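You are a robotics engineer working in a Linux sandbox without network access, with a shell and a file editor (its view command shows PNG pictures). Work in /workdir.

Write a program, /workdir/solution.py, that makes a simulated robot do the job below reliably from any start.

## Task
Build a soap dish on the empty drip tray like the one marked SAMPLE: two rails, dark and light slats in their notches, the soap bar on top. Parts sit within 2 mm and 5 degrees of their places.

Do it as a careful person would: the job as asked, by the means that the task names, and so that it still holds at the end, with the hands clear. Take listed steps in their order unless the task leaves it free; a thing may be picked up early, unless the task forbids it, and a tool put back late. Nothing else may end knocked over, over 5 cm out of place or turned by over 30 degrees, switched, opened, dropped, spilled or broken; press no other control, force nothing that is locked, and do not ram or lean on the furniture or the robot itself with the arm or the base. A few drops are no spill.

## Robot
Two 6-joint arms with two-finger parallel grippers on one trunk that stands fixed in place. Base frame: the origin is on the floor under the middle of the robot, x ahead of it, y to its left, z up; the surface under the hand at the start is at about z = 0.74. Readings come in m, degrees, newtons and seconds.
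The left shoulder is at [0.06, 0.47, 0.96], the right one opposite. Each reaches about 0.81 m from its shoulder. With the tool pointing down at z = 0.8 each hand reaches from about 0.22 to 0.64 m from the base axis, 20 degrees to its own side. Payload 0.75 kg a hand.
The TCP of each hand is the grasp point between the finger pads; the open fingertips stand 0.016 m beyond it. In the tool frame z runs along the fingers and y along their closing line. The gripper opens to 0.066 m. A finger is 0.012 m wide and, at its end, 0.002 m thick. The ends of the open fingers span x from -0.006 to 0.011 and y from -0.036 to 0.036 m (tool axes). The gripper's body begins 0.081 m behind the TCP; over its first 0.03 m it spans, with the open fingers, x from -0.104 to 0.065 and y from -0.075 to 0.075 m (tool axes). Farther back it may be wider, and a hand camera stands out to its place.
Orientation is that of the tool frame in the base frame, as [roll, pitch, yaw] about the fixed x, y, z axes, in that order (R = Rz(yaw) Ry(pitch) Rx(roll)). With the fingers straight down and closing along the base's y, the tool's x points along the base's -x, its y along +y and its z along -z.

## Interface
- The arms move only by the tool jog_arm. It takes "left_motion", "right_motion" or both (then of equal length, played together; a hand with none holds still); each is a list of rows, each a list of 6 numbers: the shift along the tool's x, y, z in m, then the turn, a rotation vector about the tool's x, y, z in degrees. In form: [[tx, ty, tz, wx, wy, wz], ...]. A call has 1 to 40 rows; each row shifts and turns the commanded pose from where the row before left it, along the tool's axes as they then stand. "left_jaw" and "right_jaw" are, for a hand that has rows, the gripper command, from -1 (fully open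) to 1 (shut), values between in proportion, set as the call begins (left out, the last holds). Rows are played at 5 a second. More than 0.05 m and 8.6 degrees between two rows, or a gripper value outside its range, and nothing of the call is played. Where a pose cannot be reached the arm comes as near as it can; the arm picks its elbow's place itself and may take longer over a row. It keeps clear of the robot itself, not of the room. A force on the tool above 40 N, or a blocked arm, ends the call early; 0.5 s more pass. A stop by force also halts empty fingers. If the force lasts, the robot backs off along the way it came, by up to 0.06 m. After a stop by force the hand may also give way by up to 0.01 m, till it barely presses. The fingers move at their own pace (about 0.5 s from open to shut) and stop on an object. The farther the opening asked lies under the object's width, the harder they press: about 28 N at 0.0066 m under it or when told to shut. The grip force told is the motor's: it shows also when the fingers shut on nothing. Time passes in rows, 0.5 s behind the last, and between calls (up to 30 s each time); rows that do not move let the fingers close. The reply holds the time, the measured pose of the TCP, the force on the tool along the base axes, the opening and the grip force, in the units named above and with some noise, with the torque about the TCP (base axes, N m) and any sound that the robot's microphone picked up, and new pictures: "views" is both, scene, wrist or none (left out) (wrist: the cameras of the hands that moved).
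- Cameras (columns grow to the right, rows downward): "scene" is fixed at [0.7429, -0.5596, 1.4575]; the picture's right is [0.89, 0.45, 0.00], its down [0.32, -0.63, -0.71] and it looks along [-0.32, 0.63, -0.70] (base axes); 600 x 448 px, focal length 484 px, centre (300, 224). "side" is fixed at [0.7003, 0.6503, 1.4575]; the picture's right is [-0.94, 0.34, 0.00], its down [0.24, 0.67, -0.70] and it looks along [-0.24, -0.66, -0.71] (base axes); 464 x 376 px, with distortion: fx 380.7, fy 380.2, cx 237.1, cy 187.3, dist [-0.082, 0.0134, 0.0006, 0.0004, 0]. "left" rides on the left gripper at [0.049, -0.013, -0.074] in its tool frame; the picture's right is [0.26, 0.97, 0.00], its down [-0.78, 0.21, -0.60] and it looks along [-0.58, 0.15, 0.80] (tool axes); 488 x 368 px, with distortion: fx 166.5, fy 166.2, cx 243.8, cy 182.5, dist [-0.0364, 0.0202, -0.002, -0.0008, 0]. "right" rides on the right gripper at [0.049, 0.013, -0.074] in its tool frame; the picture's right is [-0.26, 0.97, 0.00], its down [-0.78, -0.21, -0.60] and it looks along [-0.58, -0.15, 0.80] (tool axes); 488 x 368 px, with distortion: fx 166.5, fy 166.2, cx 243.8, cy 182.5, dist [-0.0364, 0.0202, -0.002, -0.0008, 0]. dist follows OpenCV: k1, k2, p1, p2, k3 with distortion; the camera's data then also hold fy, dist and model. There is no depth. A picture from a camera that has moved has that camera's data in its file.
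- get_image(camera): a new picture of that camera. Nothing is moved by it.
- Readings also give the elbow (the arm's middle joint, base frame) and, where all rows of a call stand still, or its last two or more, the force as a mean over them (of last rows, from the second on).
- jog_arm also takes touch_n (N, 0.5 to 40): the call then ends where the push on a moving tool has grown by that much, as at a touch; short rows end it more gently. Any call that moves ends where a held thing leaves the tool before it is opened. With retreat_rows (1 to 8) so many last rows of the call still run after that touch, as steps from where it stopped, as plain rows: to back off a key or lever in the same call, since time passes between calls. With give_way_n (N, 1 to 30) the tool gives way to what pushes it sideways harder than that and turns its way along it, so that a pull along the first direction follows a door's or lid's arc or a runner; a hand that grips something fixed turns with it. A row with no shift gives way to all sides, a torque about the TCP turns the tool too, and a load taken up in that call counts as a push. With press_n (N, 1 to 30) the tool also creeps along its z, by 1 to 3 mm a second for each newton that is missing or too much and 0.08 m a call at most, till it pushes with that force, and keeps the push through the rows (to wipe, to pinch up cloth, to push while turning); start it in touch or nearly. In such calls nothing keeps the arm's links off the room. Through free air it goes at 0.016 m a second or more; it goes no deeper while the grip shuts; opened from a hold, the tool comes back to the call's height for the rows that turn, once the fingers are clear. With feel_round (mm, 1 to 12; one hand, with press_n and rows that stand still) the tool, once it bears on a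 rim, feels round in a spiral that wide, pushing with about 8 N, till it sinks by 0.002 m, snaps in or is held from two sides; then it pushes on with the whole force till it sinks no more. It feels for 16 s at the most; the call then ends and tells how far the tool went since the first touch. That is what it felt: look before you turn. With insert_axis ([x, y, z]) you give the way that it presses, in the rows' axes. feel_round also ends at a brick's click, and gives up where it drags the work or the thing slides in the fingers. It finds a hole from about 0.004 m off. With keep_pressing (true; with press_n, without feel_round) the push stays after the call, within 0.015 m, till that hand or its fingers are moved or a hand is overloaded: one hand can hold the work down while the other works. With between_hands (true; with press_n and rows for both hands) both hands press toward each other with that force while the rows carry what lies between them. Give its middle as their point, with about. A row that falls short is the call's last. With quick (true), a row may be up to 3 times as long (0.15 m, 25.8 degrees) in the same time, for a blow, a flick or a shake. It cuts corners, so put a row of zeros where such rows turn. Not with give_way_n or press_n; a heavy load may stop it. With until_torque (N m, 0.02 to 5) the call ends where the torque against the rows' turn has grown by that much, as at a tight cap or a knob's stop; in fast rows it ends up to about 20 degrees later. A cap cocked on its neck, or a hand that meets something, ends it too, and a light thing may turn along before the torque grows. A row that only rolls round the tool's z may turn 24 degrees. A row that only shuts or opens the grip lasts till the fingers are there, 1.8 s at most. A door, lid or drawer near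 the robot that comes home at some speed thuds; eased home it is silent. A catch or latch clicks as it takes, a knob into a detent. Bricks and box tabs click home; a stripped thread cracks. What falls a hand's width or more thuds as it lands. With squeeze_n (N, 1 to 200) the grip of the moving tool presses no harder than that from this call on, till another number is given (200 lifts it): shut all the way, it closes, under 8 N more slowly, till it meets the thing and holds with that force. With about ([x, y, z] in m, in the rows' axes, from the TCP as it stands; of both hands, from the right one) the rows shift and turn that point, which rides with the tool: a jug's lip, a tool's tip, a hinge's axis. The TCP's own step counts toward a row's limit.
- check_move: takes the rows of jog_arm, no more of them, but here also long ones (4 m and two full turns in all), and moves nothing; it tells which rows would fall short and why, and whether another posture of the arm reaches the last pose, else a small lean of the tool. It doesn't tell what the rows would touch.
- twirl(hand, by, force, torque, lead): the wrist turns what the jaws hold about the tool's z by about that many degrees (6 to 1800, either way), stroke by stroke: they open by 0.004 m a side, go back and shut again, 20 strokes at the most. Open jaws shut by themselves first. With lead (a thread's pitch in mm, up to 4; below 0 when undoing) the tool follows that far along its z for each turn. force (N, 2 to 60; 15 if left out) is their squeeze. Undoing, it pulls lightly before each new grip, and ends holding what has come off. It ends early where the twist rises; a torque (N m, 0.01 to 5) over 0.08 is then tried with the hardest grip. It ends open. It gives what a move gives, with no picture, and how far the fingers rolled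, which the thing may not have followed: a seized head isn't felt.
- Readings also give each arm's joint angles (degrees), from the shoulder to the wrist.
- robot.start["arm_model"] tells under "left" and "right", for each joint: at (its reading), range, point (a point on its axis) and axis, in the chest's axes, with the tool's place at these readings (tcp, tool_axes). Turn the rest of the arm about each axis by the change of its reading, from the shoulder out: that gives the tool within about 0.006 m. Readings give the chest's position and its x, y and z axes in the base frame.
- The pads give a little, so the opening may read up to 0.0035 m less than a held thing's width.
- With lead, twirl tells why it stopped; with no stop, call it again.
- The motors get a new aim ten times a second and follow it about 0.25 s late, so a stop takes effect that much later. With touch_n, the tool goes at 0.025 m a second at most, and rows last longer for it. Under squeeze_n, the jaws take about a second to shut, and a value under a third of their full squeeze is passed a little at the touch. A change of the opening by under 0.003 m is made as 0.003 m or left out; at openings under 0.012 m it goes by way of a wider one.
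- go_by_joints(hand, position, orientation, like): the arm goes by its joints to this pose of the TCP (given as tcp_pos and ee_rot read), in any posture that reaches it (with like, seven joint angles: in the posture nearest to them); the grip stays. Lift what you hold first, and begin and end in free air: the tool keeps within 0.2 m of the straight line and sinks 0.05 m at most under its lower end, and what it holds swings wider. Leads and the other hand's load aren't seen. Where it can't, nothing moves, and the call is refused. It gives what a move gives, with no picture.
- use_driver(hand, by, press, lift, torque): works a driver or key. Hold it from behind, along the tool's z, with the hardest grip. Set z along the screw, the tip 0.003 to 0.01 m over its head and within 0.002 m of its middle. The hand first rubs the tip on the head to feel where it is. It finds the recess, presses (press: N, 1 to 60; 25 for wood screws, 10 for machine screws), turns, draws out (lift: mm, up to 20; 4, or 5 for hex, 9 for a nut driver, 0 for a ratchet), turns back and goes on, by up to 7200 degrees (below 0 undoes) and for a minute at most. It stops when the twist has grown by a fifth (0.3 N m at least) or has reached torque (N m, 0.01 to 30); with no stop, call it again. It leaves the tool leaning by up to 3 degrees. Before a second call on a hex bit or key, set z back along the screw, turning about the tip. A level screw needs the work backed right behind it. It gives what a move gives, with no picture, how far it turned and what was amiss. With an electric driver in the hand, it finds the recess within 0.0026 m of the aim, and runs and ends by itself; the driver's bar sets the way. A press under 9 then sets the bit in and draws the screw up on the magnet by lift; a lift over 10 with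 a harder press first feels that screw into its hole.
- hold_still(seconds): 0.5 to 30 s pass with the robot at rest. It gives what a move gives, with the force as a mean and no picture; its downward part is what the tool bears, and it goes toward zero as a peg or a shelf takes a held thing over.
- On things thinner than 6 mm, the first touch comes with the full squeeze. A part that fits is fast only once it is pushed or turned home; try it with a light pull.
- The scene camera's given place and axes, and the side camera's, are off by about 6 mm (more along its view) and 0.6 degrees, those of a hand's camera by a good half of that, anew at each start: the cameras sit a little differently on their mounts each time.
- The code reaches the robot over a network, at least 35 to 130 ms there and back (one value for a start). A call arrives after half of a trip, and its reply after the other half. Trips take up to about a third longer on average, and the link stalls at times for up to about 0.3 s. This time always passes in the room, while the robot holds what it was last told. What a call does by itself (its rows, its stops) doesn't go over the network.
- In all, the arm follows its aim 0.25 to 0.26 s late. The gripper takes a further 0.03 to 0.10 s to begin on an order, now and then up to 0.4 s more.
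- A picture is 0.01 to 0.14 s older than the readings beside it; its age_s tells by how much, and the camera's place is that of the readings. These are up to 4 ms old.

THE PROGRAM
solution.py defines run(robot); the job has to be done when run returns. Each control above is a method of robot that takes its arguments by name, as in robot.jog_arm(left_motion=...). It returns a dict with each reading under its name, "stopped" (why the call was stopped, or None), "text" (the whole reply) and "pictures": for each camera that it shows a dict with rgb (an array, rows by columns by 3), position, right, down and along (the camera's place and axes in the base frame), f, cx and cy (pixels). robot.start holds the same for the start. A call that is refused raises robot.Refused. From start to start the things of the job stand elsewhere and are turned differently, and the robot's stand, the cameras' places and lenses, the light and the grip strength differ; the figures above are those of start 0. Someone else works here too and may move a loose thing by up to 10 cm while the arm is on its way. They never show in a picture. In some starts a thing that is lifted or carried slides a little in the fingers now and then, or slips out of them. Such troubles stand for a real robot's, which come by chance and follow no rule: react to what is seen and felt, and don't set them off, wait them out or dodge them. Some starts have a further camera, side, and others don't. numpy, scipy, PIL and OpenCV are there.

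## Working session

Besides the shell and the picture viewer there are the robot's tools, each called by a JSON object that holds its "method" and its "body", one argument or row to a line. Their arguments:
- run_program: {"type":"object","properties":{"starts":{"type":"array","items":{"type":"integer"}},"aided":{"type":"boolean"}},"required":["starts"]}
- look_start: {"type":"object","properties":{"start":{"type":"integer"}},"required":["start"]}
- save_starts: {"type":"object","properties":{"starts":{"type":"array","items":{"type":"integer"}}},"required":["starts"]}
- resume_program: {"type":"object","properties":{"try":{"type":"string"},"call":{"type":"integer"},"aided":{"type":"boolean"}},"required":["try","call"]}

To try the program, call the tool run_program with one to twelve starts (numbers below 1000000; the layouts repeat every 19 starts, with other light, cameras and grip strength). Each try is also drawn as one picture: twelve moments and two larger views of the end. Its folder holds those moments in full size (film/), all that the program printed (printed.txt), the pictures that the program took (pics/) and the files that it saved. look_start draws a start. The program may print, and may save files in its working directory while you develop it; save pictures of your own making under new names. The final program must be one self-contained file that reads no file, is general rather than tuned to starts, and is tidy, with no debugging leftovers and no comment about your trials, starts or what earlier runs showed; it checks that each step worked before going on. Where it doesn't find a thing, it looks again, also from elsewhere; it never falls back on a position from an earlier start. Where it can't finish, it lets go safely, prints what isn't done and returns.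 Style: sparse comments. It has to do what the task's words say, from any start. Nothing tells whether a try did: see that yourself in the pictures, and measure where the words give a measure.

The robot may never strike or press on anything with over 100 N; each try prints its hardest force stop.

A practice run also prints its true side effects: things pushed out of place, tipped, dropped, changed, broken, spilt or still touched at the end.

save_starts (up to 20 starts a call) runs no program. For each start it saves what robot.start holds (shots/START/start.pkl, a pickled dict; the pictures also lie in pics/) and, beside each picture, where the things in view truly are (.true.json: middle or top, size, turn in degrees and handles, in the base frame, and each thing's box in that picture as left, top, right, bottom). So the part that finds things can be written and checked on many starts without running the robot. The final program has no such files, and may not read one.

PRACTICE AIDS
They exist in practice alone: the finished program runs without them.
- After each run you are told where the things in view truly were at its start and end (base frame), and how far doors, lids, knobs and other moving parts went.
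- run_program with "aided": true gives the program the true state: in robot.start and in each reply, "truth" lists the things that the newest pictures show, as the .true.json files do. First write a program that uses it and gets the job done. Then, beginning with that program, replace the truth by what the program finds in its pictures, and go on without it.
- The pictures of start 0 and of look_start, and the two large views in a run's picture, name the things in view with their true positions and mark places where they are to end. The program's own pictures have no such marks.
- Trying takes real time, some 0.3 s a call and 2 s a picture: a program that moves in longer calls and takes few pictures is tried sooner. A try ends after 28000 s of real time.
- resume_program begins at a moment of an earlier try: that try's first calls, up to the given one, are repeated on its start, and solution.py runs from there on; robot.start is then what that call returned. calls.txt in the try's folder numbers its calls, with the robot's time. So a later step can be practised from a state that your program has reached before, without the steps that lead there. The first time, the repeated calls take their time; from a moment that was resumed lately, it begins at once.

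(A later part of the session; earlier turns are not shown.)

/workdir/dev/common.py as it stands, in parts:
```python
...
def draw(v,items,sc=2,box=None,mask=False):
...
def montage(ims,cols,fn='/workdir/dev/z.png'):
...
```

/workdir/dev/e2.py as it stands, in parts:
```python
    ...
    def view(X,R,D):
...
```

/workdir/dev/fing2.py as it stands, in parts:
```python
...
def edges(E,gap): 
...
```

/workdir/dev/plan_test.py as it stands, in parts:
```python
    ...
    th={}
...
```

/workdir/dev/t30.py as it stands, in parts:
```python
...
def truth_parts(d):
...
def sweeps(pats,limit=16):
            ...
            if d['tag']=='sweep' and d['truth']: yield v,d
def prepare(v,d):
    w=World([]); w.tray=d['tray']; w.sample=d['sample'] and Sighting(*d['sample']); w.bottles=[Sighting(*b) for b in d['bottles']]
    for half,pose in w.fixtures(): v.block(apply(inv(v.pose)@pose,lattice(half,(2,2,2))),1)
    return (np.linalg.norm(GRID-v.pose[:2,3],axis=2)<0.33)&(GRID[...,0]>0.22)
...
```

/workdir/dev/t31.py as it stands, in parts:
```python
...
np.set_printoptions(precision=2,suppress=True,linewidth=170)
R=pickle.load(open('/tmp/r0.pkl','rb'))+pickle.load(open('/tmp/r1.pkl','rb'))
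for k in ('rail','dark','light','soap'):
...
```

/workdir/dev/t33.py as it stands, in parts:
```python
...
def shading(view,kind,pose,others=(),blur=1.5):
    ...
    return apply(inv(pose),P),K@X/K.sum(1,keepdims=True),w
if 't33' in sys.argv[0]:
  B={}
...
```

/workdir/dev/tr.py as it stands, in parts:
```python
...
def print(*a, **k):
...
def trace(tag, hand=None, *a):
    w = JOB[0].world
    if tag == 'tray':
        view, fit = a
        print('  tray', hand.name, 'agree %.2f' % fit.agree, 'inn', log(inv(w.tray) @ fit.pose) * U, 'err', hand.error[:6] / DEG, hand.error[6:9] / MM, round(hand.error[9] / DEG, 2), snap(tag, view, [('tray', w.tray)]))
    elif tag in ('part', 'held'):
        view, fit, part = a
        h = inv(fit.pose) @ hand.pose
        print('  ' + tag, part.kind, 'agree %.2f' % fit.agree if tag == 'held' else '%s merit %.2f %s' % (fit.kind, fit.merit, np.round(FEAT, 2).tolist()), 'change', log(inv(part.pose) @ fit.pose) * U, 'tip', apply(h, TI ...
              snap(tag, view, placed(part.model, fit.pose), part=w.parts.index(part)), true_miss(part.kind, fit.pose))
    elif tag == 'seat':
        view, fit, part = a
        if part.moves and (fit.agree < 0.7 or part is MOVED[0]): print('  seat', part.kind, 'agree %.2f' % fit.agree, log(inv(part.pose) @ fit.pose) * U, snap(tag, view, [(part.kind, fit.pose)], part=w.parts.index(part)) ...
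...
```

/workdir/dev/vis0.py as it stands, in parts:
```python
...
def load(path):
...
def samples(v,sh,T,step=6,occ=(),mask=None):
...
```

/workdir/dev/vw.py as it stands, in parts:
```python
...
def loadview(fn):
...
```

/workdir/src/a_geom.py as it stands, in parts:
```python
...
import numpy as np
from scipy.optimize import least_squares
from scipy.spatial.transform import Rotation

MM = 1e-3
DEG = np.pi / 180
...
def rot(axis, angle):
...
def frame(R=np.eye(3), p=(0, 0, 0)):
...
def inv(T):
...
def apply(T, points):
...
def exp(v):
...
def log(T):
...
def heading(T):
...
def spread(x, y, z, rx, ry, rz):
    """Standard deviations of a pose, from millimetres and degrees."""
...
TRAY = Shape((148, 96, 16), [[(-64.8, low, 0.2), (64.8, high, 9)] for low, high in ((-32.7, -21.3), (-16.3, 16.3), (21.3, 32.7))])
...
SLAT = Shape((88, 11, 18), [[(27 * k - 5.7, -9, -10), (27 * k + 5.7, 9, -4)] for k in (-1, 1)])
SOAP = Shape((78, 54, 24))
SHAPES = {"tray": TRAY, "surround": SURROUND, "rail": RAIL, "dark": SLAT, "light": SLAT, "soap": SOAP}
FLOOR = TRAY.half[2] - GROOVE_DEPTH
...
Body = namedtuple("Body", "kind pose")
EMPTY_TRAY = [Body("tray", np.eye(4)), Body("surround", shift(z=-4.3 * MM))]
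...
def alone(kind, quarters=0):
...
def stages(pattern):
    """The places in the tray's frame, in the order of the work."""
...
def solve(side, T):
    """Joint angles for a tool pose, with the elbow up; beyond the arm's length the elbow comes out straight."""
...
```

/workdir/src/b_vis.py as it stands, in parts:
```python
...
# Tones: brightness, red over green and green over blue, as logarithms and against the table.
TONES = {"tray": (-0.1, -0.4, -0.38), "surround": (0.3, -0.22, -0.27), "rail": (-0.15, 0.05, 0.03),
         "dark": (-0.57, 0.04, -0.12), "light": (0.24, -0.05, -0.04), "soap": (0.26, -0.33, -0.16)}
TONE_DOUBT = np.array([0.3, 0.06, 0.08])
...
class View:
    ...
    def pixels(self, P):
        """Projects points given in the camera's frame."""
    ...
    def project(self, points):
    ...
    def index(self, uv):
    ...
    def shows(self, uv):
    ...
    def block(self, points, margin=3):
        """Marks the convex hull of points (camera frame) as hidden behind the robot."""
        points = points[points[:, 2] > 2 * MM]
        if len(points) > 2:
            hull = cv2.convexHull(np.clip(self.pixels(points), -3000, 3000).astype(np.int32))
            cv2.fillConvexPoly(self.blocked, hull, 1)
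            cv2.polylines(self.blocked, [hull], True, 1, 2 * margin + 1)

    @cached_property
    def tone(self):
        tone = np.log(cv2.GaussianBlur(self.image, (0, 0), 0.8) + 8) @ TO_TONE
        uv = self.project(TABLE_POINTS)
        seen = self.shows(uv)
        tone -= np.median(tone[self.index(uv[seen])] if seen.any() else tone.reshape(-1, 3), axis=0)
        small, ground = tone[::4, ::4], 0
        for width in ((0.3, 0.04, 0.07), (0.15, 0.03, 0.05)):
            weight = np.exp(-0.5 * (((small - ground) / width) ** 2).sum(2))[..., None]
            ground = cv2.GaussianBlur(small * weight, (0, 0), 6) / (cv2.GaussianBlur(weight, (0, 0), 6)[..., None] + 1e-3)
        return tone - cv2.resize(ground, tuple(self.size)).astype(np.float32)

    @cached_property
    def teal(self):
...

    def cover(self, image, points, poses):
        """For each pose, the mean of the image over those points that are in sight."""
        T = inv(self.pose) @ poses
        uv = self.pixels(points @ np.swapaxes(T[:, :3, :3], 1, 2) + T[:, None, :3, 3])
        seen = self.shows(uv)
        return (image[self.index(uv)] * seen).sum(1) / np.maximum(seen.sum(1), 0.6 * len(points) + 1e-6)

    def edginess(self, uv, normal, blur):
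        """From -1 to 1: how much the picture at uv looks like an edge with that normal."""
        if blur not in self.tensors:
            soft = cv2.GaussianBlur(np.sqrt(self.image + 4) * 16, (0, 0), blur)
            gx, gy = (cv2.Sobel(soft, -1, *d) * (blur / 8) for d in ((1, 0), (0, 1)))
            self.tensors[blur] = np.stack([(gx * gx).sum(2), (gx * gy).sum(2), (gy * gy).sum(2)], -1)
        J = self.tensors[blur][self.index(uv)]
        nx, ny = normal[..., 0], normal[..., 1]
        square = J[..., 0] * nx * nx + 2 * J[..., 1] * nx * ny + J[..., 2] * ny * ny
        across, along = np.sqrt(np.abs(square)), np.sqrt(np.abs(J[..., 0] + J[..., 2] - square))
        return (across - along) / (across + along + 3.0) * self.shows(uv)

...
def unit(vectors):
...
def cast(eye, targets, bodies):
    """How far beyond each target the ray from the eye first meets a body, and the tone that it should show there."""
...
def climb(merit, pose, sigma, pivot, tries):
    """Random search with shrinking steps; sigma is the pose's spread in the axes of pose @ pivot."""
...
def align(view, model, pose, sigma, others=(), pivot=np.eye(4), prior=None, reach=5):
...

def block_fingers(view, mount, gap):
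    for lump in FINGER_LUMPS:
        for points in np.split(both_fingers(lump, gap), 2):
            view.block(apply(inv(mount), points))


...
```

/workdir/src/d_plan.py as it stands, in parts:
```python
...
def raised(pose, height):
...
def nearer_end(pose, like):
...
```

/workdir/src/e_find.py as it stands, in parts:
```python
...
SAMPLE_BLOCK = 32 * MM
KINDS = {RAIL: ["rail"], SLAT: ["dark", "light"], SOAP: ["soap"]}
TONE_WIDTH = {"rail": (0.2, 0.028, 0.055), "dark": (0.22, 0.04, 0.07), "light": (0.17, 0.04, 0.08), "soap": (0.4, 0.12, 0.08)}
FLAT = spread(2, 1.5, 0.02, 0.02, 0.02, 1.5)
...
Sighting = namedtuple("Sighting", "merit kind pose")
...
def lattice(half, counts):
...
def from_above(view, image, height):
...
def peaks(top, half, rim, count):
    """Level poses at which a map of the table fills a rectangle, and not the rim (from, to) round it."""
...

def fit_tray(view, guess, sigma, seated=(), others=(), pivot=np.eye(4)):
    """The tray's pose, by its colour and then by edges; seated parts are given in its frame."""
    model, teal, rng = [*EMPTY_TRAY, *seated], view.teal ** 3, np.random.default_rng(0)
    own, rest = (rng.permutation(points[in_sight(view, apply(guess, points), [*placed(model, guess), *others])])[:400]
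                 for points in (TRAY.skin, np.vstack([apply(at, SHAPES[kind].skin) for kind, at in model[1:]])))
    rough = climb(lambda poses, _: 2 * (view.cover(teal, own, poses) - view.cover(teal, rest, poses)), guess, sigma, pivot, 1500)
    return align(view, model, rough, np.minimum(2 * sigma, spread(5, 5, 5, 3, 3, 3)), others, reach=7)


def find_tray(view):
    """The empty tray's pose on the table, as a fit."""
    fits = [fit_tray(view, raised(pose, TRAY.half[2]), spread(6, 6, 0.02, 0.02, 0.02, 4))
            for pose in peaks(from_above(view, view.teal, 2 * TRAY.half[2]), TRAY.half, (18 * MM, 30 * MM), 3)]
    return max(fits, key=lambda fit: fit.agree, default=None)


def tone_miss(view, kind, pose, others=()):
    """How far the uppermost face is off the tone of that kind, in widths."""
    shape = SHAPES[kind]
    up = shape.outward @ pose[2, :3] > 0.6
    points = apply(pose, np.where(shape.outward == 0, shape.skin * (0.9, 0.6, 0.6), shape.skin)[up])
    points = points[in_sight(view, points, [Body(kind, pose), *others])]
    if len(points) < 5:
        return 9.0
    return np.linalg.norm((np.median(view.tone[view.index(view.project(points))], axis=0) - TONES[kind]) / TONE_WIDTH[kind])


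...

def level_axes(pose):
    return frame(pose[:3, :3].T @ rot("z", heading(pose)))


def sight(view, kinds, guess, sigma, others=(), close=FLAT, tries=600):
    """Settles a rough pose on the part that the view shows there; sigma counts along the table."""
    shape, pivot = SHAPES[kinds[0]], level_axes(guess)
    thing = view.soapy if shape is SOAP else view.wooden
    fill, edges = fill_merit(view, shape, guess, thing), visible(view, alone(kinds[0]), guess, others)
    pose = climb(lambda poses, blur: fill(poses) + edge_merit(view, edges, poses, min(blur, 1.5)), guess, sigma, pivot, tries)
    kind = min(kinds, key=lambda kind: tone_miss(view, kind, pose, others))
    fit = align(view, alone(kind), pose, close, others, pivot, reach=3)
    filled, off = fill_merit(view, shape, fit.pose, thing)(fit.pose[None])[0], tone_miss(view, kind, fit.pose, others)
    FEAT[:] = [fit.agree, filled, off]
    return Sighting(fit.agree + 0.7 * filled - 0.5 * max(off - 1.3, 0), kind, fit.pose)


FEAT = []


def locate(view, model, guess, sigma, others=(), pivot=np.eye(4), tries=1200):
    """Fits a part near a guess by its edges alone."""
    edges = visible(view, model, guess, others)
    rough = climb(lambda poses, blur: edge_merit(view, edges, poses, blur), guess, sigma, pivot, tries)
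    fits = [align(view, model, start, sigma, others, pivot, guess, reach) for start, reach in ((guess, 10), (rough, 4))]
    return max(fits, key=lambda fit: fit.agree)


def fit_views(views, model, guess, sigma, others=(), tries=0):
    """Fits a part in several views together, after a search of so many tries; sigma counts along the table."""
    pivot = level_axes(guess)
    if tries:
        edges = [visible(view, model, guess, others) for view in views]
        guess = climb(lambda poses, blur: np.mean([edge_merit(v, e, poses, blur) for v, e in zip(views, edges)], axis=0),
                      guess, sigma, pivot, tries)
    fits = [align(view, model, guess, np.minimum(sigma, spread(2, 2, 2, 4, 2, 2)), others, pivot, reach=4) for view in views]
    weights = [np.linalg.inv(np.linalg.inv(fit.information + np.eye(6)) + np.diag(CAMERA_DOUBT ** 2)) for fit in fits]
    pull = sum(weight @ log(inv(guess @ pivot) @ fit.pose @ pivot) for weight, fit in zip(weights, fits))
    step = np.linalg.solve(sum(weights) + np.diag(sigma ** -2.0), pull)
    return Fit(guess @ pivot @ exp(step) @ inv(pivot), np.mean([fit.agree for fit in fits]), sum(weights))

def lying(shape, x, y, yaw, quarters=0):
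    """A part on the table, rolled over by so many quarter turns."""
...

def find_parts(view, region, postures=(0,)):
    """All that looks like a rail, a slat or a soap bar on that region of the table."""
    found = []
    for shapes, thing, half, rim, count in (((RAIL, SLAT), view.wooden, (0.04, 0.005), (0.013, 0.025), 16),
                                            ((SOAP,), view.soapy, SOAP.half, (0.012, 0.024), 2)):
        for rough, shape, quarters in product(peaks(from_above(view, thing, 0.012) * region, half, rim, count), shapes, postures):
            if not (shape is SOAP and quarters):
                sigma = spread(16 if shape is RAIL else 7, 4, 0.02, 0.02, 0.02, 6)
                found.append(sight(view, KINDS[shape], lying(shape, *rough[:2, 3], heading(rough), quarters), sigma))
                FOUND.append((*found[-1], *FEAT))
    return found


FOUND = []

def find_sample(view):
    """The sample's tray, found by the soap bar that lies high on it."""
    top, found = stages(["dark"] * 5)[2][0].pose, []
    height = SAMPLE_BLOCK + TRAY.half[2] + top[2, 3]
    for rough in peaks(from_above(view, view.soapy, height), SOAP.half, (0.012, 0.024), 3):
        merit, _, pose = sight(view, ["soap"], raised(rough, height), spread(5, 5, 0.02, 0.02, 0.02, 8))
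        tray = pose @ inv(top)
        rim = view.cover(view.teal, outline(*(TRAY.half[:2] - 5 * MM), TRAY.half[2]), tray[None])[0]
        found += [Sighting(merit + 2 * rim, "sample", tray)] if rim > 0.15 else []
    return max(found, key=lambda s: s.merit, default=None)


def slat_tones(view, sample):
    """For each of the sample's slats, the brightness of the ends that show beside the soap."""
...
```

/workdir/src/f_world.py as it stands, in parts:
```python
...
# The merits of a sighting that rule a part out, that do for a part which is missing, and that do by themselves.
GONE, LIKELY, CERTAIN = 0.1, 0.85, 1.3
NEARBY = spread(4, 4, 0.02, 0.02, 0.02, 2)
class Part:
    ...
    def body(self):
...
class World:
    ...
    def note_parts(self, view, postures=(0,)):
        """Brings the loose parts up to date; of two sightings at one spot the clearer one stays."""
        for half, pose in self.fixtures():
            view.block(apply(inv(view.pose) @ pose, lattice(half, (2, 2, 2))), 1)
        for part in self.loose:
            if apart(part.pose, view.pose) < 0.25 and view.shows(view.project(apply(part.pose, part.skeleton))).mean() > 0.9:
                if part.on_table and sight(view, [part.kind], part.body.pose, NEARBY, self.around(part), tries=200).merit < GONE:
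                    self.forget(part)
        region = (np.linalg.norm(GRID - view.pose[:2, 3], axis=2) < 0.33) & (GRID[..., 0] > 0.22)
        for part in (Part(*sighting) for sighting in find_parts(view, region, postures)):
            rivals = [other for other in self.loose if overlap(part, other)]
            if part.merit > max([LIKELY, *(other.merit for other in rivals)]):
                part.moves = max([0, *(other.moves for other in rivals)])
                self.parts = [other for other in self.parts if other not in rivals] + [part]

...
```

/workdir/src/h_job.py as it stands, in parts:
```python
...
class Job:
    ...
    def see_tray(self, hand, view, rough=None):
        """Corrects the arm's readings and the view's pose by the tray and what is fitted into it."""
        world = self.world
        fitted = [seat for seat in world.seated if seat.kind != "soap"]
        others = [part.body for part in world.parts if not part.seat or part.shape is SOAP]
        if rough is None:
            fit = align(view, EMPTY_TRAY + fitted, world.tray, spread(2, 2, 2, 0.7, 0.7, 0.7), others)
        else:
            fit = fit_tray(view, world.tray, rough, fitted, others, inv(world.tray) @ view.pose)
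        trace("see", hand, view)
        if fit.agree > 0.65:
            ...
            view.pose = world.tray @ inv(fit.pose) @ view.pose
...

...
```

```bash
cd /workdir && python - <<'E'
import sys; sys.path.insert(0,'/tmp'); from ed import *
sub('b_vis.py','''"rail": (-0.15, 0.05, 0.03),
         "dark": (-0.57, 0.04, -0.12), "light": (0.24, -0.05, -0.04), "soap": (0.26, -0.33, -0.16)}''','''"rail": (-0.07, 0.05, 0.03),
         "dark": (-0.58, 0.045, -0.14), "light": (0.28, -0.07, -0.065), "soap": (0.26, -0.36, -0.17)}''')
cut('e_find.py','KINDS = {','FLAT = ','''# What adds up to the tones on and round a part: the table, its own tone, its ends, its flanks, its shadow, the shadow's side.
SHADING = np.array([(0, 0, 0), (0, 0, 0), (-0.57, 0.06, 0.08), (-0.52, 0.055, 0.08), (-0.45, 0, -0.01), (0, 0, 0)])
SHADING_DOUBT = np.array([0.05, 0.08, 0.2, 0.17, 0.15, 0.17])
CHANNELS = np.array([1, 0.22, 0.33])
''')
cut('e_find.py','def tone_miss','def locate','''def level_axes(pose):
    return frame(pose[:3, :3].T @ rot("z", heading(pose)))


def template(view, kind, pose, others=()):
    """Judges poses near this one by how much of the picture there the shaded part and its shadow explain."""
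    shape, axes = SHAPES[kind], level_axes(pose)
    half = shape.half @ abs(axes[:3, :3])
    ground = lattice(half[:2] + 15 * MM, ((half[:2] + 15 * MM) / (2 * MM)).astype(int) + 1)
    shadow = np.exp(-np.linalg.norm(np.maximum(abs(ground) - half[:2], 0), axis=1) / (8 * MM))
    points = np.vstack([shape.skin, apply(axes, np.c_[ground, np.full(len(ground), -half[2])])])
    outward = np.vstack([shape.outward @ axes[:3, :3], np.tile((0, 0, 1), (len(ground), 1))])
    own, side = np.arange(len(points)) < len(shape.skin), np.clip(points @ axes[:3, 1] / half[1], -1, 1)
    shadow = np.r_[np.zeros(len(shape.skin)), shadow]
    X = np.c_[np.ones(len(points)), own, abs(outward[:, :2]), shadow, shadow * side]
    area = (outward * unit((apply(inv(pose), view.pose[:3, 3]) - points) @ axes[:3, :3])).sum(1)
    keep = area > 0.05
    keep[keep] = cast(view.pose[:3, 3], apply(pose, points[keep]), [Body(kind, pose), *others])[0] > -0.3 * MM
    points, area, uv = points[keep], area[keep], view.project(apply(pose, points[keep]))
    blur = np.exp(-cdist(uv, uv, "sqeuclidean") / 4.5) * area
    some = np.random.default_rng(0).permutation(len(points))[:320]
    points, root = points[some], np.sqrt(area[some] / area[some].sum())[:, None]
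    X = (blur @ X[keep] / blur.sum(1, keepdims=True))[some] * root
    expected = (X @ SHADING + np.outer(X[:, 1], TONES[kind])) / CHANNELS
    freedom = X @ np.linalg.inv(np.linalg.cholesky(X.T @ X + np.diag(8e-4 / SHADING_DOUBT ** 2))).T
    hidden = 0.4 * (expected ** 2).sum(1)

    def merit(poses, _=None):
        uv = view.along(points, poses)
        seen = view.shows(uv)
        found = view.tone[view.index(uv)] * (root / CHANNELS) * seen[..., None]
        miss, unknown = found - expected * seen[..., None], ~seen @ hidden + 0.002
        left = (miss ** 2).sum((1, 2)) - ((freedom.T @ miss) ** 2).sum((1, 2))
        return 0.5 * np.log(((found ** 2).sum((1, 2)) + unknown) / (left + unknown))
    return merit


def sight(view, kind, guess, sigma, others=(), tries=400):
    """Settles a rough pose on the part that the view shows there; sigma counts along the table."""
    pivot, merit = level_axes(guess), template(view, kind, guess, others)
    pose = climb(merit, guess, sigma, pivot, tries)
    FEAT[:] = [0, merit(pose[None])[0], 0]
    if merit(pose[None])[0] < 0.25:
        return Sighting(0.0, kind, pose)
    merit = template(view, kind, pose, others)
    pose = climb(merit, pose, FLAT, pivot, 120)
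    fit = align(view, alone(kind), pose, FLAT, others, pivot, reach=2)
    FEAT[:] = [fit.agree, merit(pose[None])[0], 0]
    return Sighting(merit(pose[None])[0] + 0.6 * fit.agree, kind, fit.pose)


FEAT = []


''')
cut('e_find.py','def find_parts','FOUND = []','''def find_parts(view, region, postures=(0,)):
    """All that looks like a rail, a slat or a soap bar on that region of the table."""
    found = []
    for kinds, thing, half, rim, count in ((("rail", "dark", "light"), view.wooden, (0.04, 0.005), (0.013, 0.025), 12),
                                           (("soap",), view.soapy, SOAP.half, (0.012, 0.024), 2)):
        for rough, kind, quarters in product(peaks(from_above(view, thing, 0.012) * region, half, rim, count), kinds, postures):
            if kind != "soap" or not quarters:
                sigma = spread(18 if kind == "rail" else 8, 5, 0.02, 0.02, 0.02, 5)
                found.append(sight(view, kind, lying(SHAPES[kind], *rough[:2, 3], heading(rough), quarters), sigma))
                FOUND.append((*found[-1], *FEAT))
    return found


''')
sub('e_find.py','sight(view, ["soap"], raised','sight(view, "soap", raised')
sub('f_world.py','sight(view, [part.kind], part.body.pose','sight(view, part.kind, part.body.pose')
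sub('a_geom.py','from scipy.optimize import least_squares\n','from scipy.spatial.distance import cdist\n')
cut('b_vis.py','    def cover(','    def edginess','''    def along(self, points, poses):
        """Projects points that ride along each of the poses."""
        T = inv(self.pose) @ poses
        return self.pixels(points @ np.swapaxes(T[:, :3, :3], 1, 2) + T[:, None, :3, 3])

    def cover(self, image, points, poses):
        """For each pose, the mean of the image over those points that are in sight."""
        uv = self.along(points, poses)
        seen = self.shows(uv)
        return (image[self.index(uv)] * seen).sum(1) / np.maximum(seen.sum(1), 0.6 * len(points) + 1e-6)

''')
E
time (OMP_NUM_THREADS=1 python dev/t30.py 0 & OMP_NUM_THREADS=1 python dev/t30.py 1; wait); python dev/t31.py | grep -v ' over \[0'
```

```text
rail true best 26 [('start10', [0.0, 0.0, 0.22, 0.0]), ('start12', [0.68, 0.71, 0.25, 0.0]), ('start2', [0.85, 0.58, 0.5, 0.0])]
   over [('start3/v005', [1.35, 0.85, 0.84, 0.0]), ('start3/v005', [1.31, 0.75, 0.86, 0.0]), ('start0/v004', [1.26, 0.99, 0.67, 0.0])]
   false [('start3/v011', [1.24, 0.89, 0.71, 0.0]), ('start3/v011', [1.16, 0.79, 0.69, 0.0]), ('start1/v011', [1.12, 0.91, 0.58, 0.0])]
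dark true best 39 [('start0', [1.75, 0.97, 1.17, 0.0]), ('start11', [1.78, 0.99, 1.19, 0.0]), ('start4', [1.82, 0.99, 1.22, 0.0])]
   over [('start11/v011', [1.25, 0.25, 1.1, 0.0]), ('start7/v006', [1.21, 0.46, 0.93, 0.0]), ('start3/v011', [1.13, 0.37, 0.91, 0.0])]
   false [('start3/v011', [1.07, 0.56, 0.73, 0.0]), ('start11/v015', [1.05, 0.45, 0.78, 0.0]), ('start11/v011', [1.05, 0.21, 0.92, 0.0])]
light true best 26 [('start3', [0.0, 0.0, 0.14, 0.0]), ('start8', [1.26, 0.92, 0.71, 0.0]), ('start12', [1.3, 0.87, 0.78, 0.0])]
   over [('start10/v013', [1.31, 0.31, 1.13, 0.0]), ('start9/v007', [1.29, 0.37, 1.07, 0.0]), ('start8/v006', [1.27, 0.32, 1.08, 0.0])]
   false [('start11/v011', [1.11, 0.57, 0.77, 0.0]), ('start10/v011', [1.11, 0.72, 0.68, 0.0]), ('start11/v013', [1.11, 0.77, 0.65, 0.0])]
soap true best 13 [('start6', [1.7, 0.86, 1.18, 0.0]), ('start10', [1.72, 0.64, 1.33, 0.0]), ('start5', [1.87, 0.84, 1.37, 0.0])]
   over [('start12/v012', [1.05, 0.25, 0.9, 0.0]), ('start12/v012', [1.05, 0.24, 0.9, 0.0]), ('start9/v005', [1.01, 0.35, 0.8, 0.0])]
   false [('start8/v004', [0.82, 0.13, 0.74, 0.0]), ('start1/v004', [0.79, 0.09, 0.74, 0.0]), ('start6/v004', [0.75, 0.07, 0.71, 0.0])]
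v011.pkl true [1.63 0.74 1.18 0.  ] ((np.float64(62.0), np.float64(-9.0)),)
v011.pkl true [1.62 0.74 1.17 0.  ] ((np.float64(62.0), np.float64(-9.0)),)
v011.pkl over [1.01 0.5  0.71 0.  ] []
v013.pkl true [1.25 0.62 0.88 0.  ] ((np.float64(36.0), np.float64(-13.0)),)
v013.pkl true [1.25 0.63 0.88 0.  ] ((np.float64(36.0), np.float64(-13.0)),)
v015.pkl true [1.67 0.82 1.17 0.  ] ((np.float64(62.0), np.float64(-9.0)),)
v015.pkl true [1.68 0.83 1.18 0.  ] ((np.float64(62.0), np.float64(-9.0)),)
v007.pkl over [1.04 0.57 0.7  0.  ] []
v012.pkl true [1.86 0.89 1.32 0.  ] ((np.float64(62.0), np.float64(-9.0)),)
v012.pkl true [1.88 0.91 1.33 0.  ] ((np.float64(62.0), np.float64(-9.0)),)
v012.pkl true [1.17 0.79 0.69 0.  ] ((np.float64(36.0), np.float64(-13.0)),)
v012.pkl true [1.17 0.81 0.69 0.  ] ((np.float64(36.0), np.float64(-13.0)),)
v014.pkl true [1.3  0.73 0.86 0.  ] ((np.float64(36.0), np.float64(-13.0)),)
v014.pkl true [1.33 0.74 0.89 0.  ] ((np.float64(36.0), np.float64(-13.0)),)
v016.pkl true [1.89 0.92 1.33 0.  ] ((np.float64(62.0), np.float64(-9.0)),)
v016.pkl true [1.86 0.92 1.3  0.  ] ((np.float64(62.0), np.float64(-9.0)),)
v016.pkl true [1.19 0.88 0.66 0.  ] ((np.float64(36.0), np.float64(-13.0)),)
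v016.pkl true [1.16 0.84 0.66 0.  ] ((np.float64(36.0), np.float64(-13.0)),)
real	1m55.229s
user	3m34.158s
sys	0m1.331s
```

```bash
cd /workdir && cat > dev/t34.py <<'E'
exec(open('/workdir/dev/t33.py').read().split("if 't33'")[0])
R=pickle.load(open('/tmp/r0.pkl','rb'))+pickle.load(open('/tmp/r1.pkl','rb')); best={}
for r in R:
    if r[2]=='true':
        key=(r[0].split('/')[1],r[-1],r[1]); best[key]=max(best.get(key,(-9,)),(r[3],r[0]))
ims=[]
def crop(v,P,k):
    u=v.project(P[:3,3]).astype(int); box=[max(u[0]-60,0),max(u[1]-60,0),u[0]+60,u[1]+60]; return np.hstack([draw(v,[],2,box),draw(v,[Body(k,P)],2,box)])
for key,(m,fn) in sorted(best.items(),key=lambda x:x[1])[:6]:
    v,_,d=loadview(fn); d['fn']=fn; prepare(v,d)
    k,P,_=min(truth_parts(d),key=lambda t:np.linalg.norm(t[1][:2,3]*100-np.array(key[1][0])))
    f=locate(v,alone(k),P,spread(4,4,.02,.02,.02,1.5),tries=300); pts,X,w=shading(v,k,f.pose); o=v.tone[v.index(v.project(apply(f.pose,pts)))]
    b=np.linalg.solve(X.T*w@X+1e-3*np.eye(6),X.T*w@o); print(fn[5:],k,'%.2f'%m,'agree %.2f'%f.agree,'%.2f'%template(v,k,f.pose)(f.pose[None])[0],np.round(b[:,0],2).tolist(),np.round(b[1],2).tolist()); ims.append(crop(v,f.pose,k))
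for r in sorted((r for r in R if r[2]=='false'),key=lambda r:-r[3])[:12:2]:
    v,_,d=loadview(r[0]); d['fn']=r[0]; region=prepare(v,d); F=find_parts(v,region); f=min((f for f in F if f.kind==r[1]),key=lambda f:abs(f.merit-r[3])); ims.append(crop(v,f.pose,f.kind))
montage(ims,3)
E
OMP_NUM_THREADS=1 python dev/t34.py
```

```text
022_start10/v012.pkl rail 0.00 agree 0.79 0.15 [0.02, -0.09, -1.11, -0.41, -0.45, 0.01] [-0.09, 0.18, 0.21]
023_start3/v012.pkl light 0.00 agree 0.83 0.12 [0.02, 0.18, -0.37, -0.58, -0.39, 0.07] [0.18, -0.03, 0.0]
024_start12/v013.pkl rail 0.68 agree 0.95 0.30 [-0.02, -0.06, -0.61, -0.39, -0.22, 0.13] [-0.06, 0.06, 0.03]
023_start2/v014.pkl rail 0.85 agree 0.91 0.39 [0.02, 0.0, -0.62, -0.47, -0.44, 0.05] [0.0, 0.03, 0.0]
024_start0/v012.pkl rail 0.93 agree 0.95 0.39 [0.02, -0.08, -0.35, -0.53, -0.23, 0.16] [-0.08, 0.07, 0.05]
024_start8/v005.pkl light 1.26 agree 0.97 0.68 [-0.04, 0.34, -0.62, -0.28, -0.65, -0.17] [0.34, -0.09, -0.09]
```

View /workdir/dev/z.png

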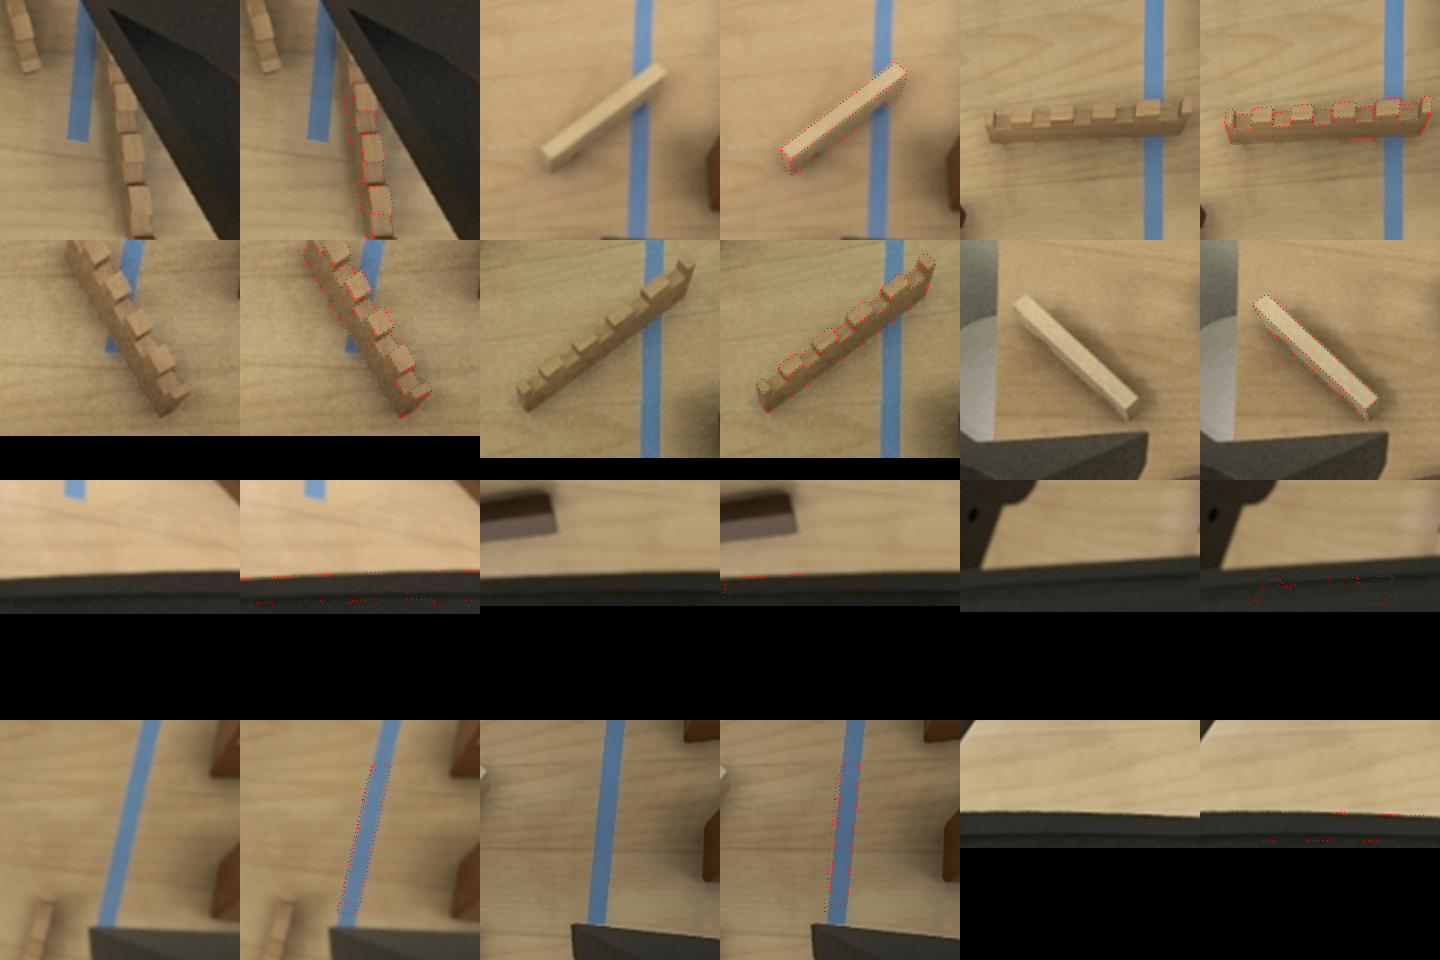

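```bash
cd /workdir && python - <<'E'
import sys; sys.path.insert(0,'/tmp'); from ed import *
sub('e_find.py','''        uv = view.along(points, poses)
        seen = view.shows(uv)
        found = view.tone[view.index(uv)] * (root / CHANNELS) * seen[..., None]
        miss, unknown = found - expected * seen[..., None], ~seen @ hidden + 0.002
        left = (miss ** 2).sum((1, 2)) - ((freedom.T @ miss) ** 2).sum((1, 2))
        return 0.5 * np.log(((found ** 2).sum((1, 2)) + unknown) / (left + unknown))
''','''        uv = view.along(points, poses)
        index = view.index(uv)
        seen = view.shows(uv) & ~view.blue[index]
        found = view.tone[index] * (root / CHANNELS) * seen[..., None]
        miss, unknown = found - expected * seen[..., None], 0.4 * ~seen @ energy + 0.002
        left = (miss ** 2).sum((1, 2)) - ((freedom.T @ miss) ** 2).sum((1, 2))
        return 0.5 * np.log((np.minimum((found ** 2).sum((1, 2)), 1.6 * seen @ energy) + unknown) / (left + unknown))
''')
sub('e_find.py','    hidden = 0.4 * (expected ** 2).sum(1)\n','    energy = (expected ** 2).sum(1)\n')
sub('b_vis.py','''    @cached_property
    def wooden''','''    @cached_property
    def blue(self):
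        return cv2.dilate(np.uint8((self.tone[..., 2] < -0.3) & (self.tone[..., 0] > -0.9)), np.ones((3, 3))) > 0

    @cached_property
    def wooden''')
sub('b_vis.py','''def block_fingers(view, mount, gap):
''','''def block_fingers(view, mount, gap):
    view.block(apply(inv(mount), MM * np.array(list(product((-25, 0, 22), range(-75, 76, 15), [-71])))))
''')
s=open('dev/t30.py').read()
s=s.replace("def prepare(v,d):\n","def prepare(v,d):\n    h=min(d['hands'],key=lambda h:np.linalg.norm((h[2]@h[3]-v.pose)[:3,3])); block_fingers(v,h[3],h[4])\n")
open('dev/t30.py','w').write(s)
E
python - <<'E'
exec(open('/workdir/dev/t30.py').read().split("if 't30'")[0])
ims=[]
for fn in ('runs/024_start11/v011.pkl','runs/023_start3/v011.pkl','runs/022_start1/v011.pkl','runs/024_start11/v004.pkl','runs/024_start5/v011.pkl','runs/024_start8/v005.pkl'):
    v,_,d=loadview(fn); h=min(d['hands'],key=lambda h:np.linalg.norm((h[2]@h[3]-v.pose)[:3,3])); print(h[3][:3,3]/MM); block_fingers(v,h[3],h[4]); ims.append(draw(v,[],1,None,True)[250:])
montage(ims,3)
E
```

```text
[ 47.8  11.9 -78.3]
[ 48.6  14.4 -77. ]
[ 53.   11.3 -77.4]
[ 43.6 -12.1 -68.6]
[ 49.7  13.2 -73.4]
[ 46.8 -16.1 -76.3]
```

View /workdir/dev/z.png

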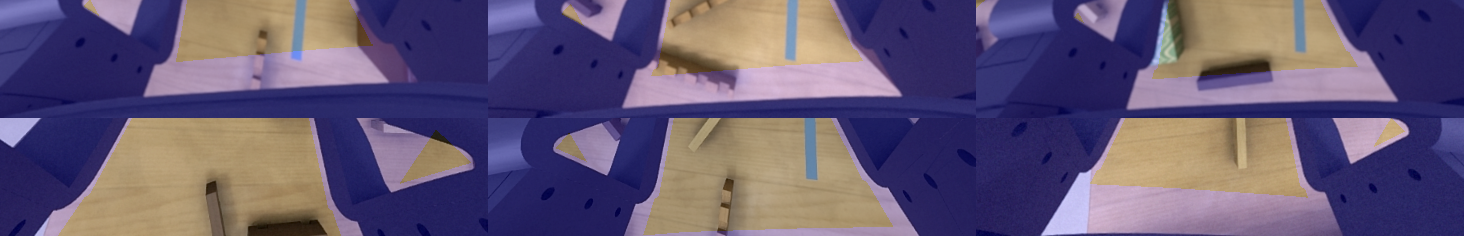

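```bash
cd /workdir && sed -i 's/range(-75, 76, 15), \[-71\]/range(-75, 76, 15), [-73.7]/' src/b_vis.py && time (OMP_NUM_THREADS=1 python dev/t30.py 0 & OMP_NUM_THREADS=1 python dev/t30.py 1; wait); python dev/t31.py | grep -v '^v0'; OMP_NUM_THREADS=1 python dev/t34.py
```

```text
rail true best 26 [('start10', [1.07, 0.76, 0.62, 0.0]), ('start11', [1.31, 0.73, 0.88, 0.0]), ('start9', [1.33, 0.89, 0.8, 0.0])]
   over [('start3/v005', [1.33, 0.89, 0.79, 0.0]), ('start3/v005', [1.3, 0.85, 0.79, 0.0]), ('start7/v007', [0.97, 0.46, 0.69, 0.0])]
   false [('start4/v006', [1.04, 0.49, 0.75, 0.0]), ('start2/v006', [1.03, 0.49, 0.74, 0.0]), ('start4/v006', [1.03, 0.47, 0.75, 0.0])]
dark true best 39 [('start11', [1.78, 0.99, 1.19, 0.0]), ('start4', [1.82, 0.99, 1.22, 0.0]), ('start0', [1.86, 0.99, 1.26, 0.0])]
   over [('start11/v011', [1.25, 0.25, 1.1, 0.0]), ('start7/v006', [1.21, 0.46, 0.93, 0.0]), ('start3/v011', [1.16, 0.4, 0.93, 0.0])]
   false [('start10/v007', [0.99, 0.18, 0.89, 0.0]), ('start6/v004', [0.87, 0.8, 0.39, 0.0]), ('start10/v007', [0.87, 0.11, 0.81, 0.0])]
light true best 26 [('start8', [1.14, 0.85, 0.63, 0.0]), ('start3', [1.21, 0.85, 0.7, 0.0]), ('start10', [1.26, 0.91, 0.71, 0.0])]
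   over [('start6/v007', [0.91, 0.82, 0.41, 0.0]), ('start7/v004', [0.83, 0.84, 0.33, 0.0]), ('start4/v012', [0.75, 0.81, 0.27, 0.0])]
   false [('start3/v011', [0.8, 0.6, 0.44, 0.0]), ('start3/v004', [0.77, 0.7, 0.34, 0.0]), ('start5/v004', [0.76, 0.66, 0.37, 0.0])]
soap true best 13 [('start6', [1.7, 0.86, 1.18, 0.0]), ('start10', [1.72, 0.64, 1.33, 0.0]), ('start5', [1.87, 0.84, 1.37, 0.0])]
   over [('start12/v012', [1.05, 0.25, 0.9, 0.0]), ('start12/v012', [1.05, 0.24, 0.9, 0.0]), ('start9/v005', [1.01, 0.35, 0.8, 0.0])]
   false [('start8/v004', [0.82, 0.13, 0.74, 0.0]), ('start1/v004', [0.79, 0.09, 0.74, 0.0]), ('start6/v004', [0.75, 0.07, 0.71, 0.0])]
022_start10/v012.pkl rail 1.07 agree 0.79 0.58 [0.02, -0.09, -1.11, -0.41, -0.45, 0.01] [-0.09, 0.18, 0.21]
024_start8/v006.pkl light 1.14 agree 0.95 0.56 [0.03, 0.36, -0.68, -0.44, -0.45, -0.03] [0.36, -0.09, -0.11]
023_start3/v012.pkl light 1.21 agree 0.83 0.70 [0.02, 0.18, -0.37, -0.58, -0.39, 0.07] [0.18, -0.03, 0.0]
022_start10/v006.pkl light 1.26 agree 0.98 0.72 [0.01, 0.4, -0.48, -0.46, -0.46, -0.16] [0.4, -0.09, -0.12]
024_start12/v005.pkl light 1.30 agree 0.85 0.78 [0.03, 0.29, -0.54, -0.55, -0.52, -0.08] [0.29, -0.07, -0.05]
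024_start11/v014.pkl rail 1.31 agree 0.75 0.82 [-0.0, -0.05, -0.35, -0.2, -0.48, 0.17] [-0.05, 0.06, 0.03]
real	1m38.351s
user	3m5.855s
sys	0m1.320s
```

View /workdir/dev/z.png

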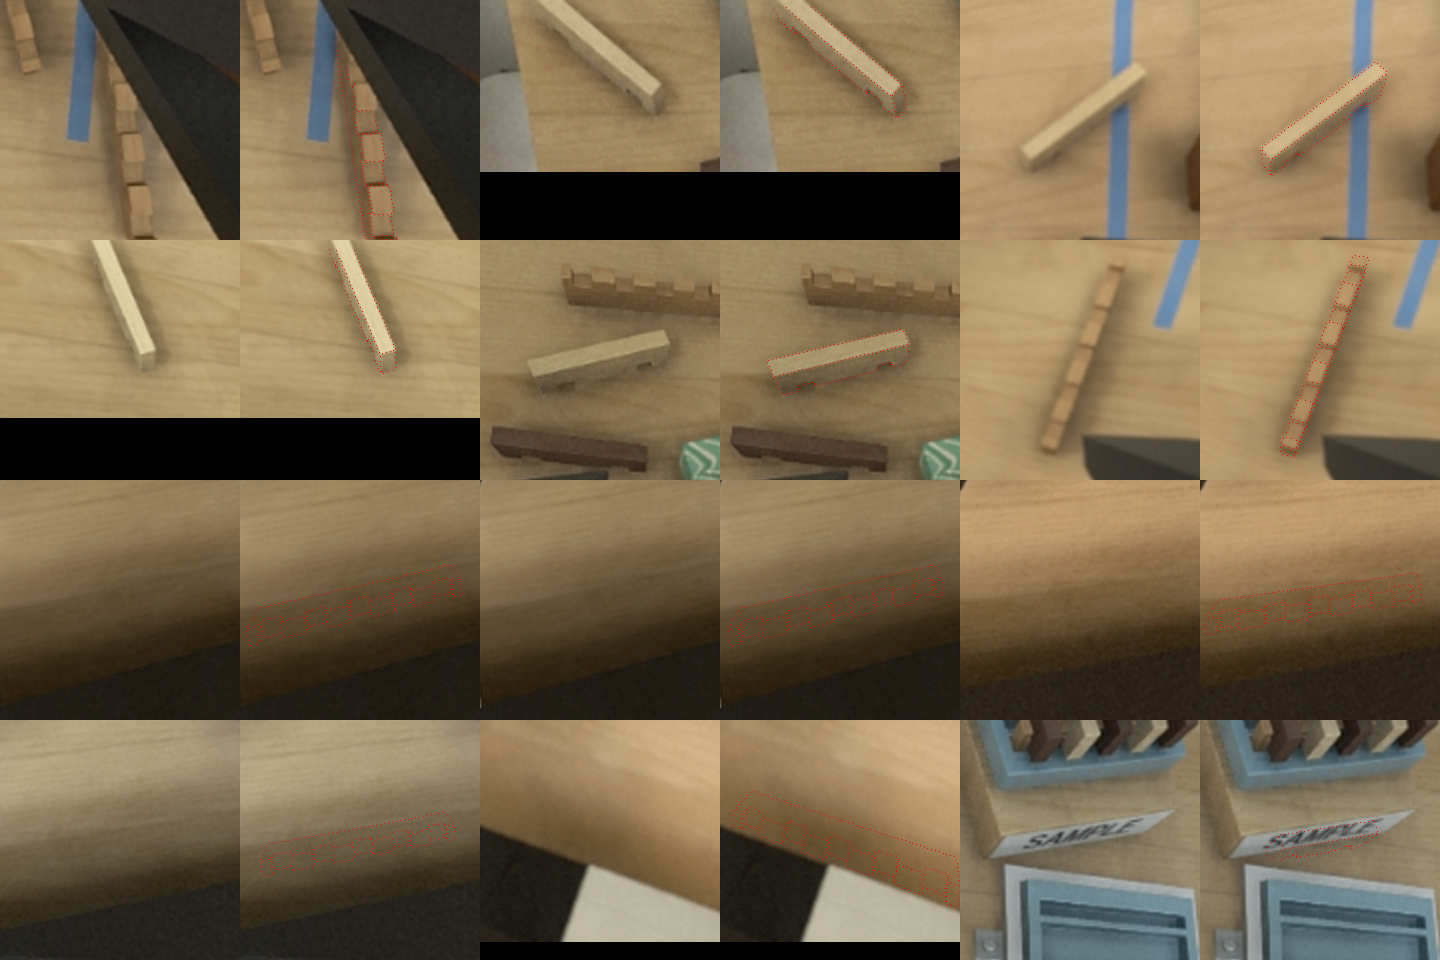

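```bash
cd /workdir && python - <<'E'
exec(open('/workdir/dev/t30.py').read().split("if 't30'")[0])
S={}
for fn in glob.glob('runs/02*/v00[1-9].pkl')+glob.glob('runs/018*/v00[1-9].pkl'):
    d=pickle.load(open(fn,'rb'))
    for t in d['truth'] or []:
        if 'sample' in t['name']: S[int(fn.split('start')[1].split('/')[0])]=t
for k,t in sorted(S.items()): print(k,{a:b for a,b in t.items() if a not in('box','name')})
pickle.dump(S,open('/tmp/samples.pkl','wb'))
E
```

```text
0 {'centre': [0.791, -0.044, 0.786], 'size': [0.16, 0.13, 0.092], 'yaw': -121.0, 'tilt': 0, 'foot_top_z': [0.74, 0.832]}
1 {'centre': [0.811, -0.063, 0.786], 'size': [0.16, 0.13, 0.092], 'yaw': -110.0, 'tilt': 0, 'foot_top_z': [0.74, 0.832]}
2 {'centre': [0.809, 0.023, 0.786], 'size': [0.16, 0.13, 0.092], 'yaw': -112.0, 'tilt': 0, 'foot_top_z': [0.74, 0.832]}
3 {'centre': [0.77, 0.039, 0.786], 'size': [0.16, 0.13, 0.092], 'yaw': -88.0, 'tilt': 0, 'foot_top_z': [0.74, 0.832]}
4 {'centre': [0.734, 0.115, 0.786], 'size': [0.16, 0.13, 0.092], 'yaw': -79.0, 'tilt': 0, 'foot_top_z': [0.74, 0.832]}
5 {'centre': [0.777, -0.004, 0.786], 'size': [0.16, 0.13, 0.092], 'yaw': -129.0, 'tilt': 0, 'foot_top_z': [0.74, 0.832]}
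6 {'centre': [0.739, 0.074, 0.786], 'size': [0.16, 0.13, 0.092], 'yaw': -73.0, 'tilt': 0, 'foot_top_z': [0.74, 0.832]}
7 {'centre': [0.81, -0.019, 0.786], 'size': [0.16, 0.13, 0.092], 'yaw': -101.0, 'tilt': 0, 'foot_top_z': [0.74, 0.832]}
8 {'centre': [0.794, 0.027, 0.786], 'size': [0.16, 0.13, 0.092], 'yaw': -60.0, 'tilt': 0, 'foot_top_z': [0.74, 0.832]}
9 {'centre': [0.835, 0.158, 0.786], 'size': [0.16, 0.13, 0.092], 'yaw': -107.0, 'tilt': 0, 'foot_top_z': [0.74, 0.832]}
10 {'centre': [0.771, -0.039, 0.786], 'size': [0.16, 0.13, 0.092], 'yaw': -123.0, 'tilt': 0, 'foot_top_z': [0.74, 0.832]}
11 {'centre': [0.752, 0.09, 0.786], 'size': [0.16, 0.13, 0.092], 'yaw': -94.0, 'tilt': 0, 'foot_top_z': [0.74, 0.832]}
12 {'centre': [0.787, -0.072, 0.786], 'size': [0.16, 0.13, 0.092], 'yaw': -107.0, 'tilt': 0, 'foot_top_z': [0.74, 0.832]}
```

```bash
cd /workdir && python - <<'E'
import sys; sys.path.insert(0,'/tmp'); from ed import *
sub('e_find.py','''    FEAT[:] = [0, merit(pose[None])[0], 0]
    if merit(pose[None])[0] < 0.25:
''','''    FEAT[:] = [0, merit(pose[None])[0], 0]
    if merit(pose[None])[0] < 0.2:
''')
sub('e_find.py','return Sighting(merit(pose[None])[0] + 0.6 * fit.agree, kind, fit.pose)','return Sighting(fit.agree * np.sqrt(max(merit(pose[None])[0], 0)), kind, fit.pose)')
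sub('f_world.py','GONE, LIKELY, CERTAIN = 0.1, 0.85, 1.3','GONE, LIKELY, CERTAIN = 0.1, 0.42, 0.66')
cut('e_find.py','def fit_tray','    own, rest','''def fit_tray(view, model, guess, sigma, others=(), pivot=np.eye(4)):
    """The pose of a model that begins with a tray, by the tray's colour and then by edges."""
    teal, rng = view.teal ** 3, np.random.default_rng(0)
''')
sub('e_find.py','fit_tray(view, raised(pose','fit_tray(view, EMPTY_TRAY, raised(pose')
sub('h_job.py','fit_tray(view, world.tray, rough, fitted, others,','fit_tray(view, EMPTY_TRAY + fitted, world.tray, rough, others,')
sub('a_geom.py','"dark": SLAT, "light": SLAT, "soap": SOAP}','"slat": SLAT, "dark": SLAT, "light": SLAT, "soap": SOAP}')
sub('b_vis.py','"rail": (-0.07, 0.05, 0.03),\n','"rail": (-0.07, 0.05, 0.03), "slat": (-0.2, 0, -0.1),\n')
E
cat > dev/t35.py <<'E'
exec(open('/workdir/dev/t30.py').read().split("if 't30'")[0])
S=pickle.load(open('/tmp/samples.pkl','rb')); M=[Body('tray',np.eye(4))]+sum(stages(['slat']*5),[])
for v,d in sweeps(['024_*','023_start[2367]','022_start1*','022_start4'],12):
    s=int(d['fn'].split('start')[1].split('/')[0]); t=S[s]; T=frame(rot('z',t['yaw']*DEG),t['centre'][:2]+[.78]); g=nearer_end(d['sample'][2],T)
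    seen=v.shows(v.project(apply(g,TRAY.skin))).mean()
    if seen<.45: continue
    f=fit_tray(v,M,g,spread(6,6,1,.5,.5,4))
    print(d['fn'][9:-4],'seen %.2f'%seen,'old',(log(inv(T)@g)*U)[[0,1,5]].round(),'new %.2f'%f.agree,(log(inv(T)@f.pose)*U)[[0,1,2,5]].round(),[round(float(np.median(x)),2) if x else None for x in slat_tones(v,f.pose)])
E
OMP_NUM_THREADS=1 python dev/t35.py
```

```text
start10/v004 seen 0.98 old [11. 11.  1.] new 0.81 [12. 16. -0.  1.] [-0.49, 0.27, -0.62, 0.15, -0.51]
start4/v004 seen 0.64 old [-2. 25. -0.] new 0.86 [-4. 27.  1.  0.] [-0.47, 0.28, -0.72, 0.14, -0.63]
start4/v011 seen 0.94 old [-2. 25. -0.] new 0.68 [-4. 29. -0.  0.] [None, None, -0.81, 0.1, -0.53]
start3/v004 seen 0.77 old [-13.   9.  -0.] new 0.71 [-11.  10.  -1.  -1.] [-0.52, 0.18, -0.76, 0.11, -0.61]
start3/v011 seen 0.58 old [-13.   9.  -0.] new 0.52 [-17.  13.  -3.   1.] [-0.63, 0.06, -0.78, 0.11, None]
start6/v004 seen 0.94 old [ 7. 13. -0.] new 0.72 [11. 15. -3. -0.] [-0.54, 0.21, -0.77, 0.11, -0.62]
start6/v011 seen 0.93 old [ 7. 13. -0.] new 0.51 [ 2. 21. -2.  1.] [-0.6, 0.05, -0.83, 0.12, -0.47]
start0/v004 seen 0.66 old [-9. 11.  2.] new 0.71 [-9. 20.  1.  0.] [None, None, -0.62, 0.22, -0.42]
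start11/v004 seen 0.89 old [-5. 15. -3.] new 0.69 [-0. 18. -1. -1.] [-0.47, 0.22, -0.74, 0.11, -0.6]
start11/v011 seen 0.67 old [-5. 15. -3.] new 0.60 [-8. 19. -2.  0.] [-0.65, 0.04, -0.79, 0.14, -0.55]
start12/v004 seen 0.48 old [-5.  0.  1.] new 0.74 [-5.  9. -0. -0.] [None, None, None, None, -0.6]
start12/v011 seen 0.66 old [-5.  0.  1.] new 0.67 [-16.   9.  -1.   1.] [-0.62, 0.08, -0.81, 0.11, -0.53]
start5/v004 seen 0.56 old [-20.   1.   0.] new 0.68 [-22.   8.  -1.   1.] [None, None, None, 0.03, -0.59]
start5/v011 seen 0.72 old [-20.   1.   0.] new 0.82 [-22.   5.  -0.  -0.] [None, None, -0.8, 0.09, -0.56]
start8/v011 seen 0.54 old [ 3.  1. -1.] new 0.70 [-2.  1. -1.  1.] [-0.64, 0.05, None, None, None]
start9/v004 seen 0.52 old [ 7. 12. -0.] new 0.63 [ 6. 22. -0. -0.] [None, None, None, 0.06, -0.63]
```

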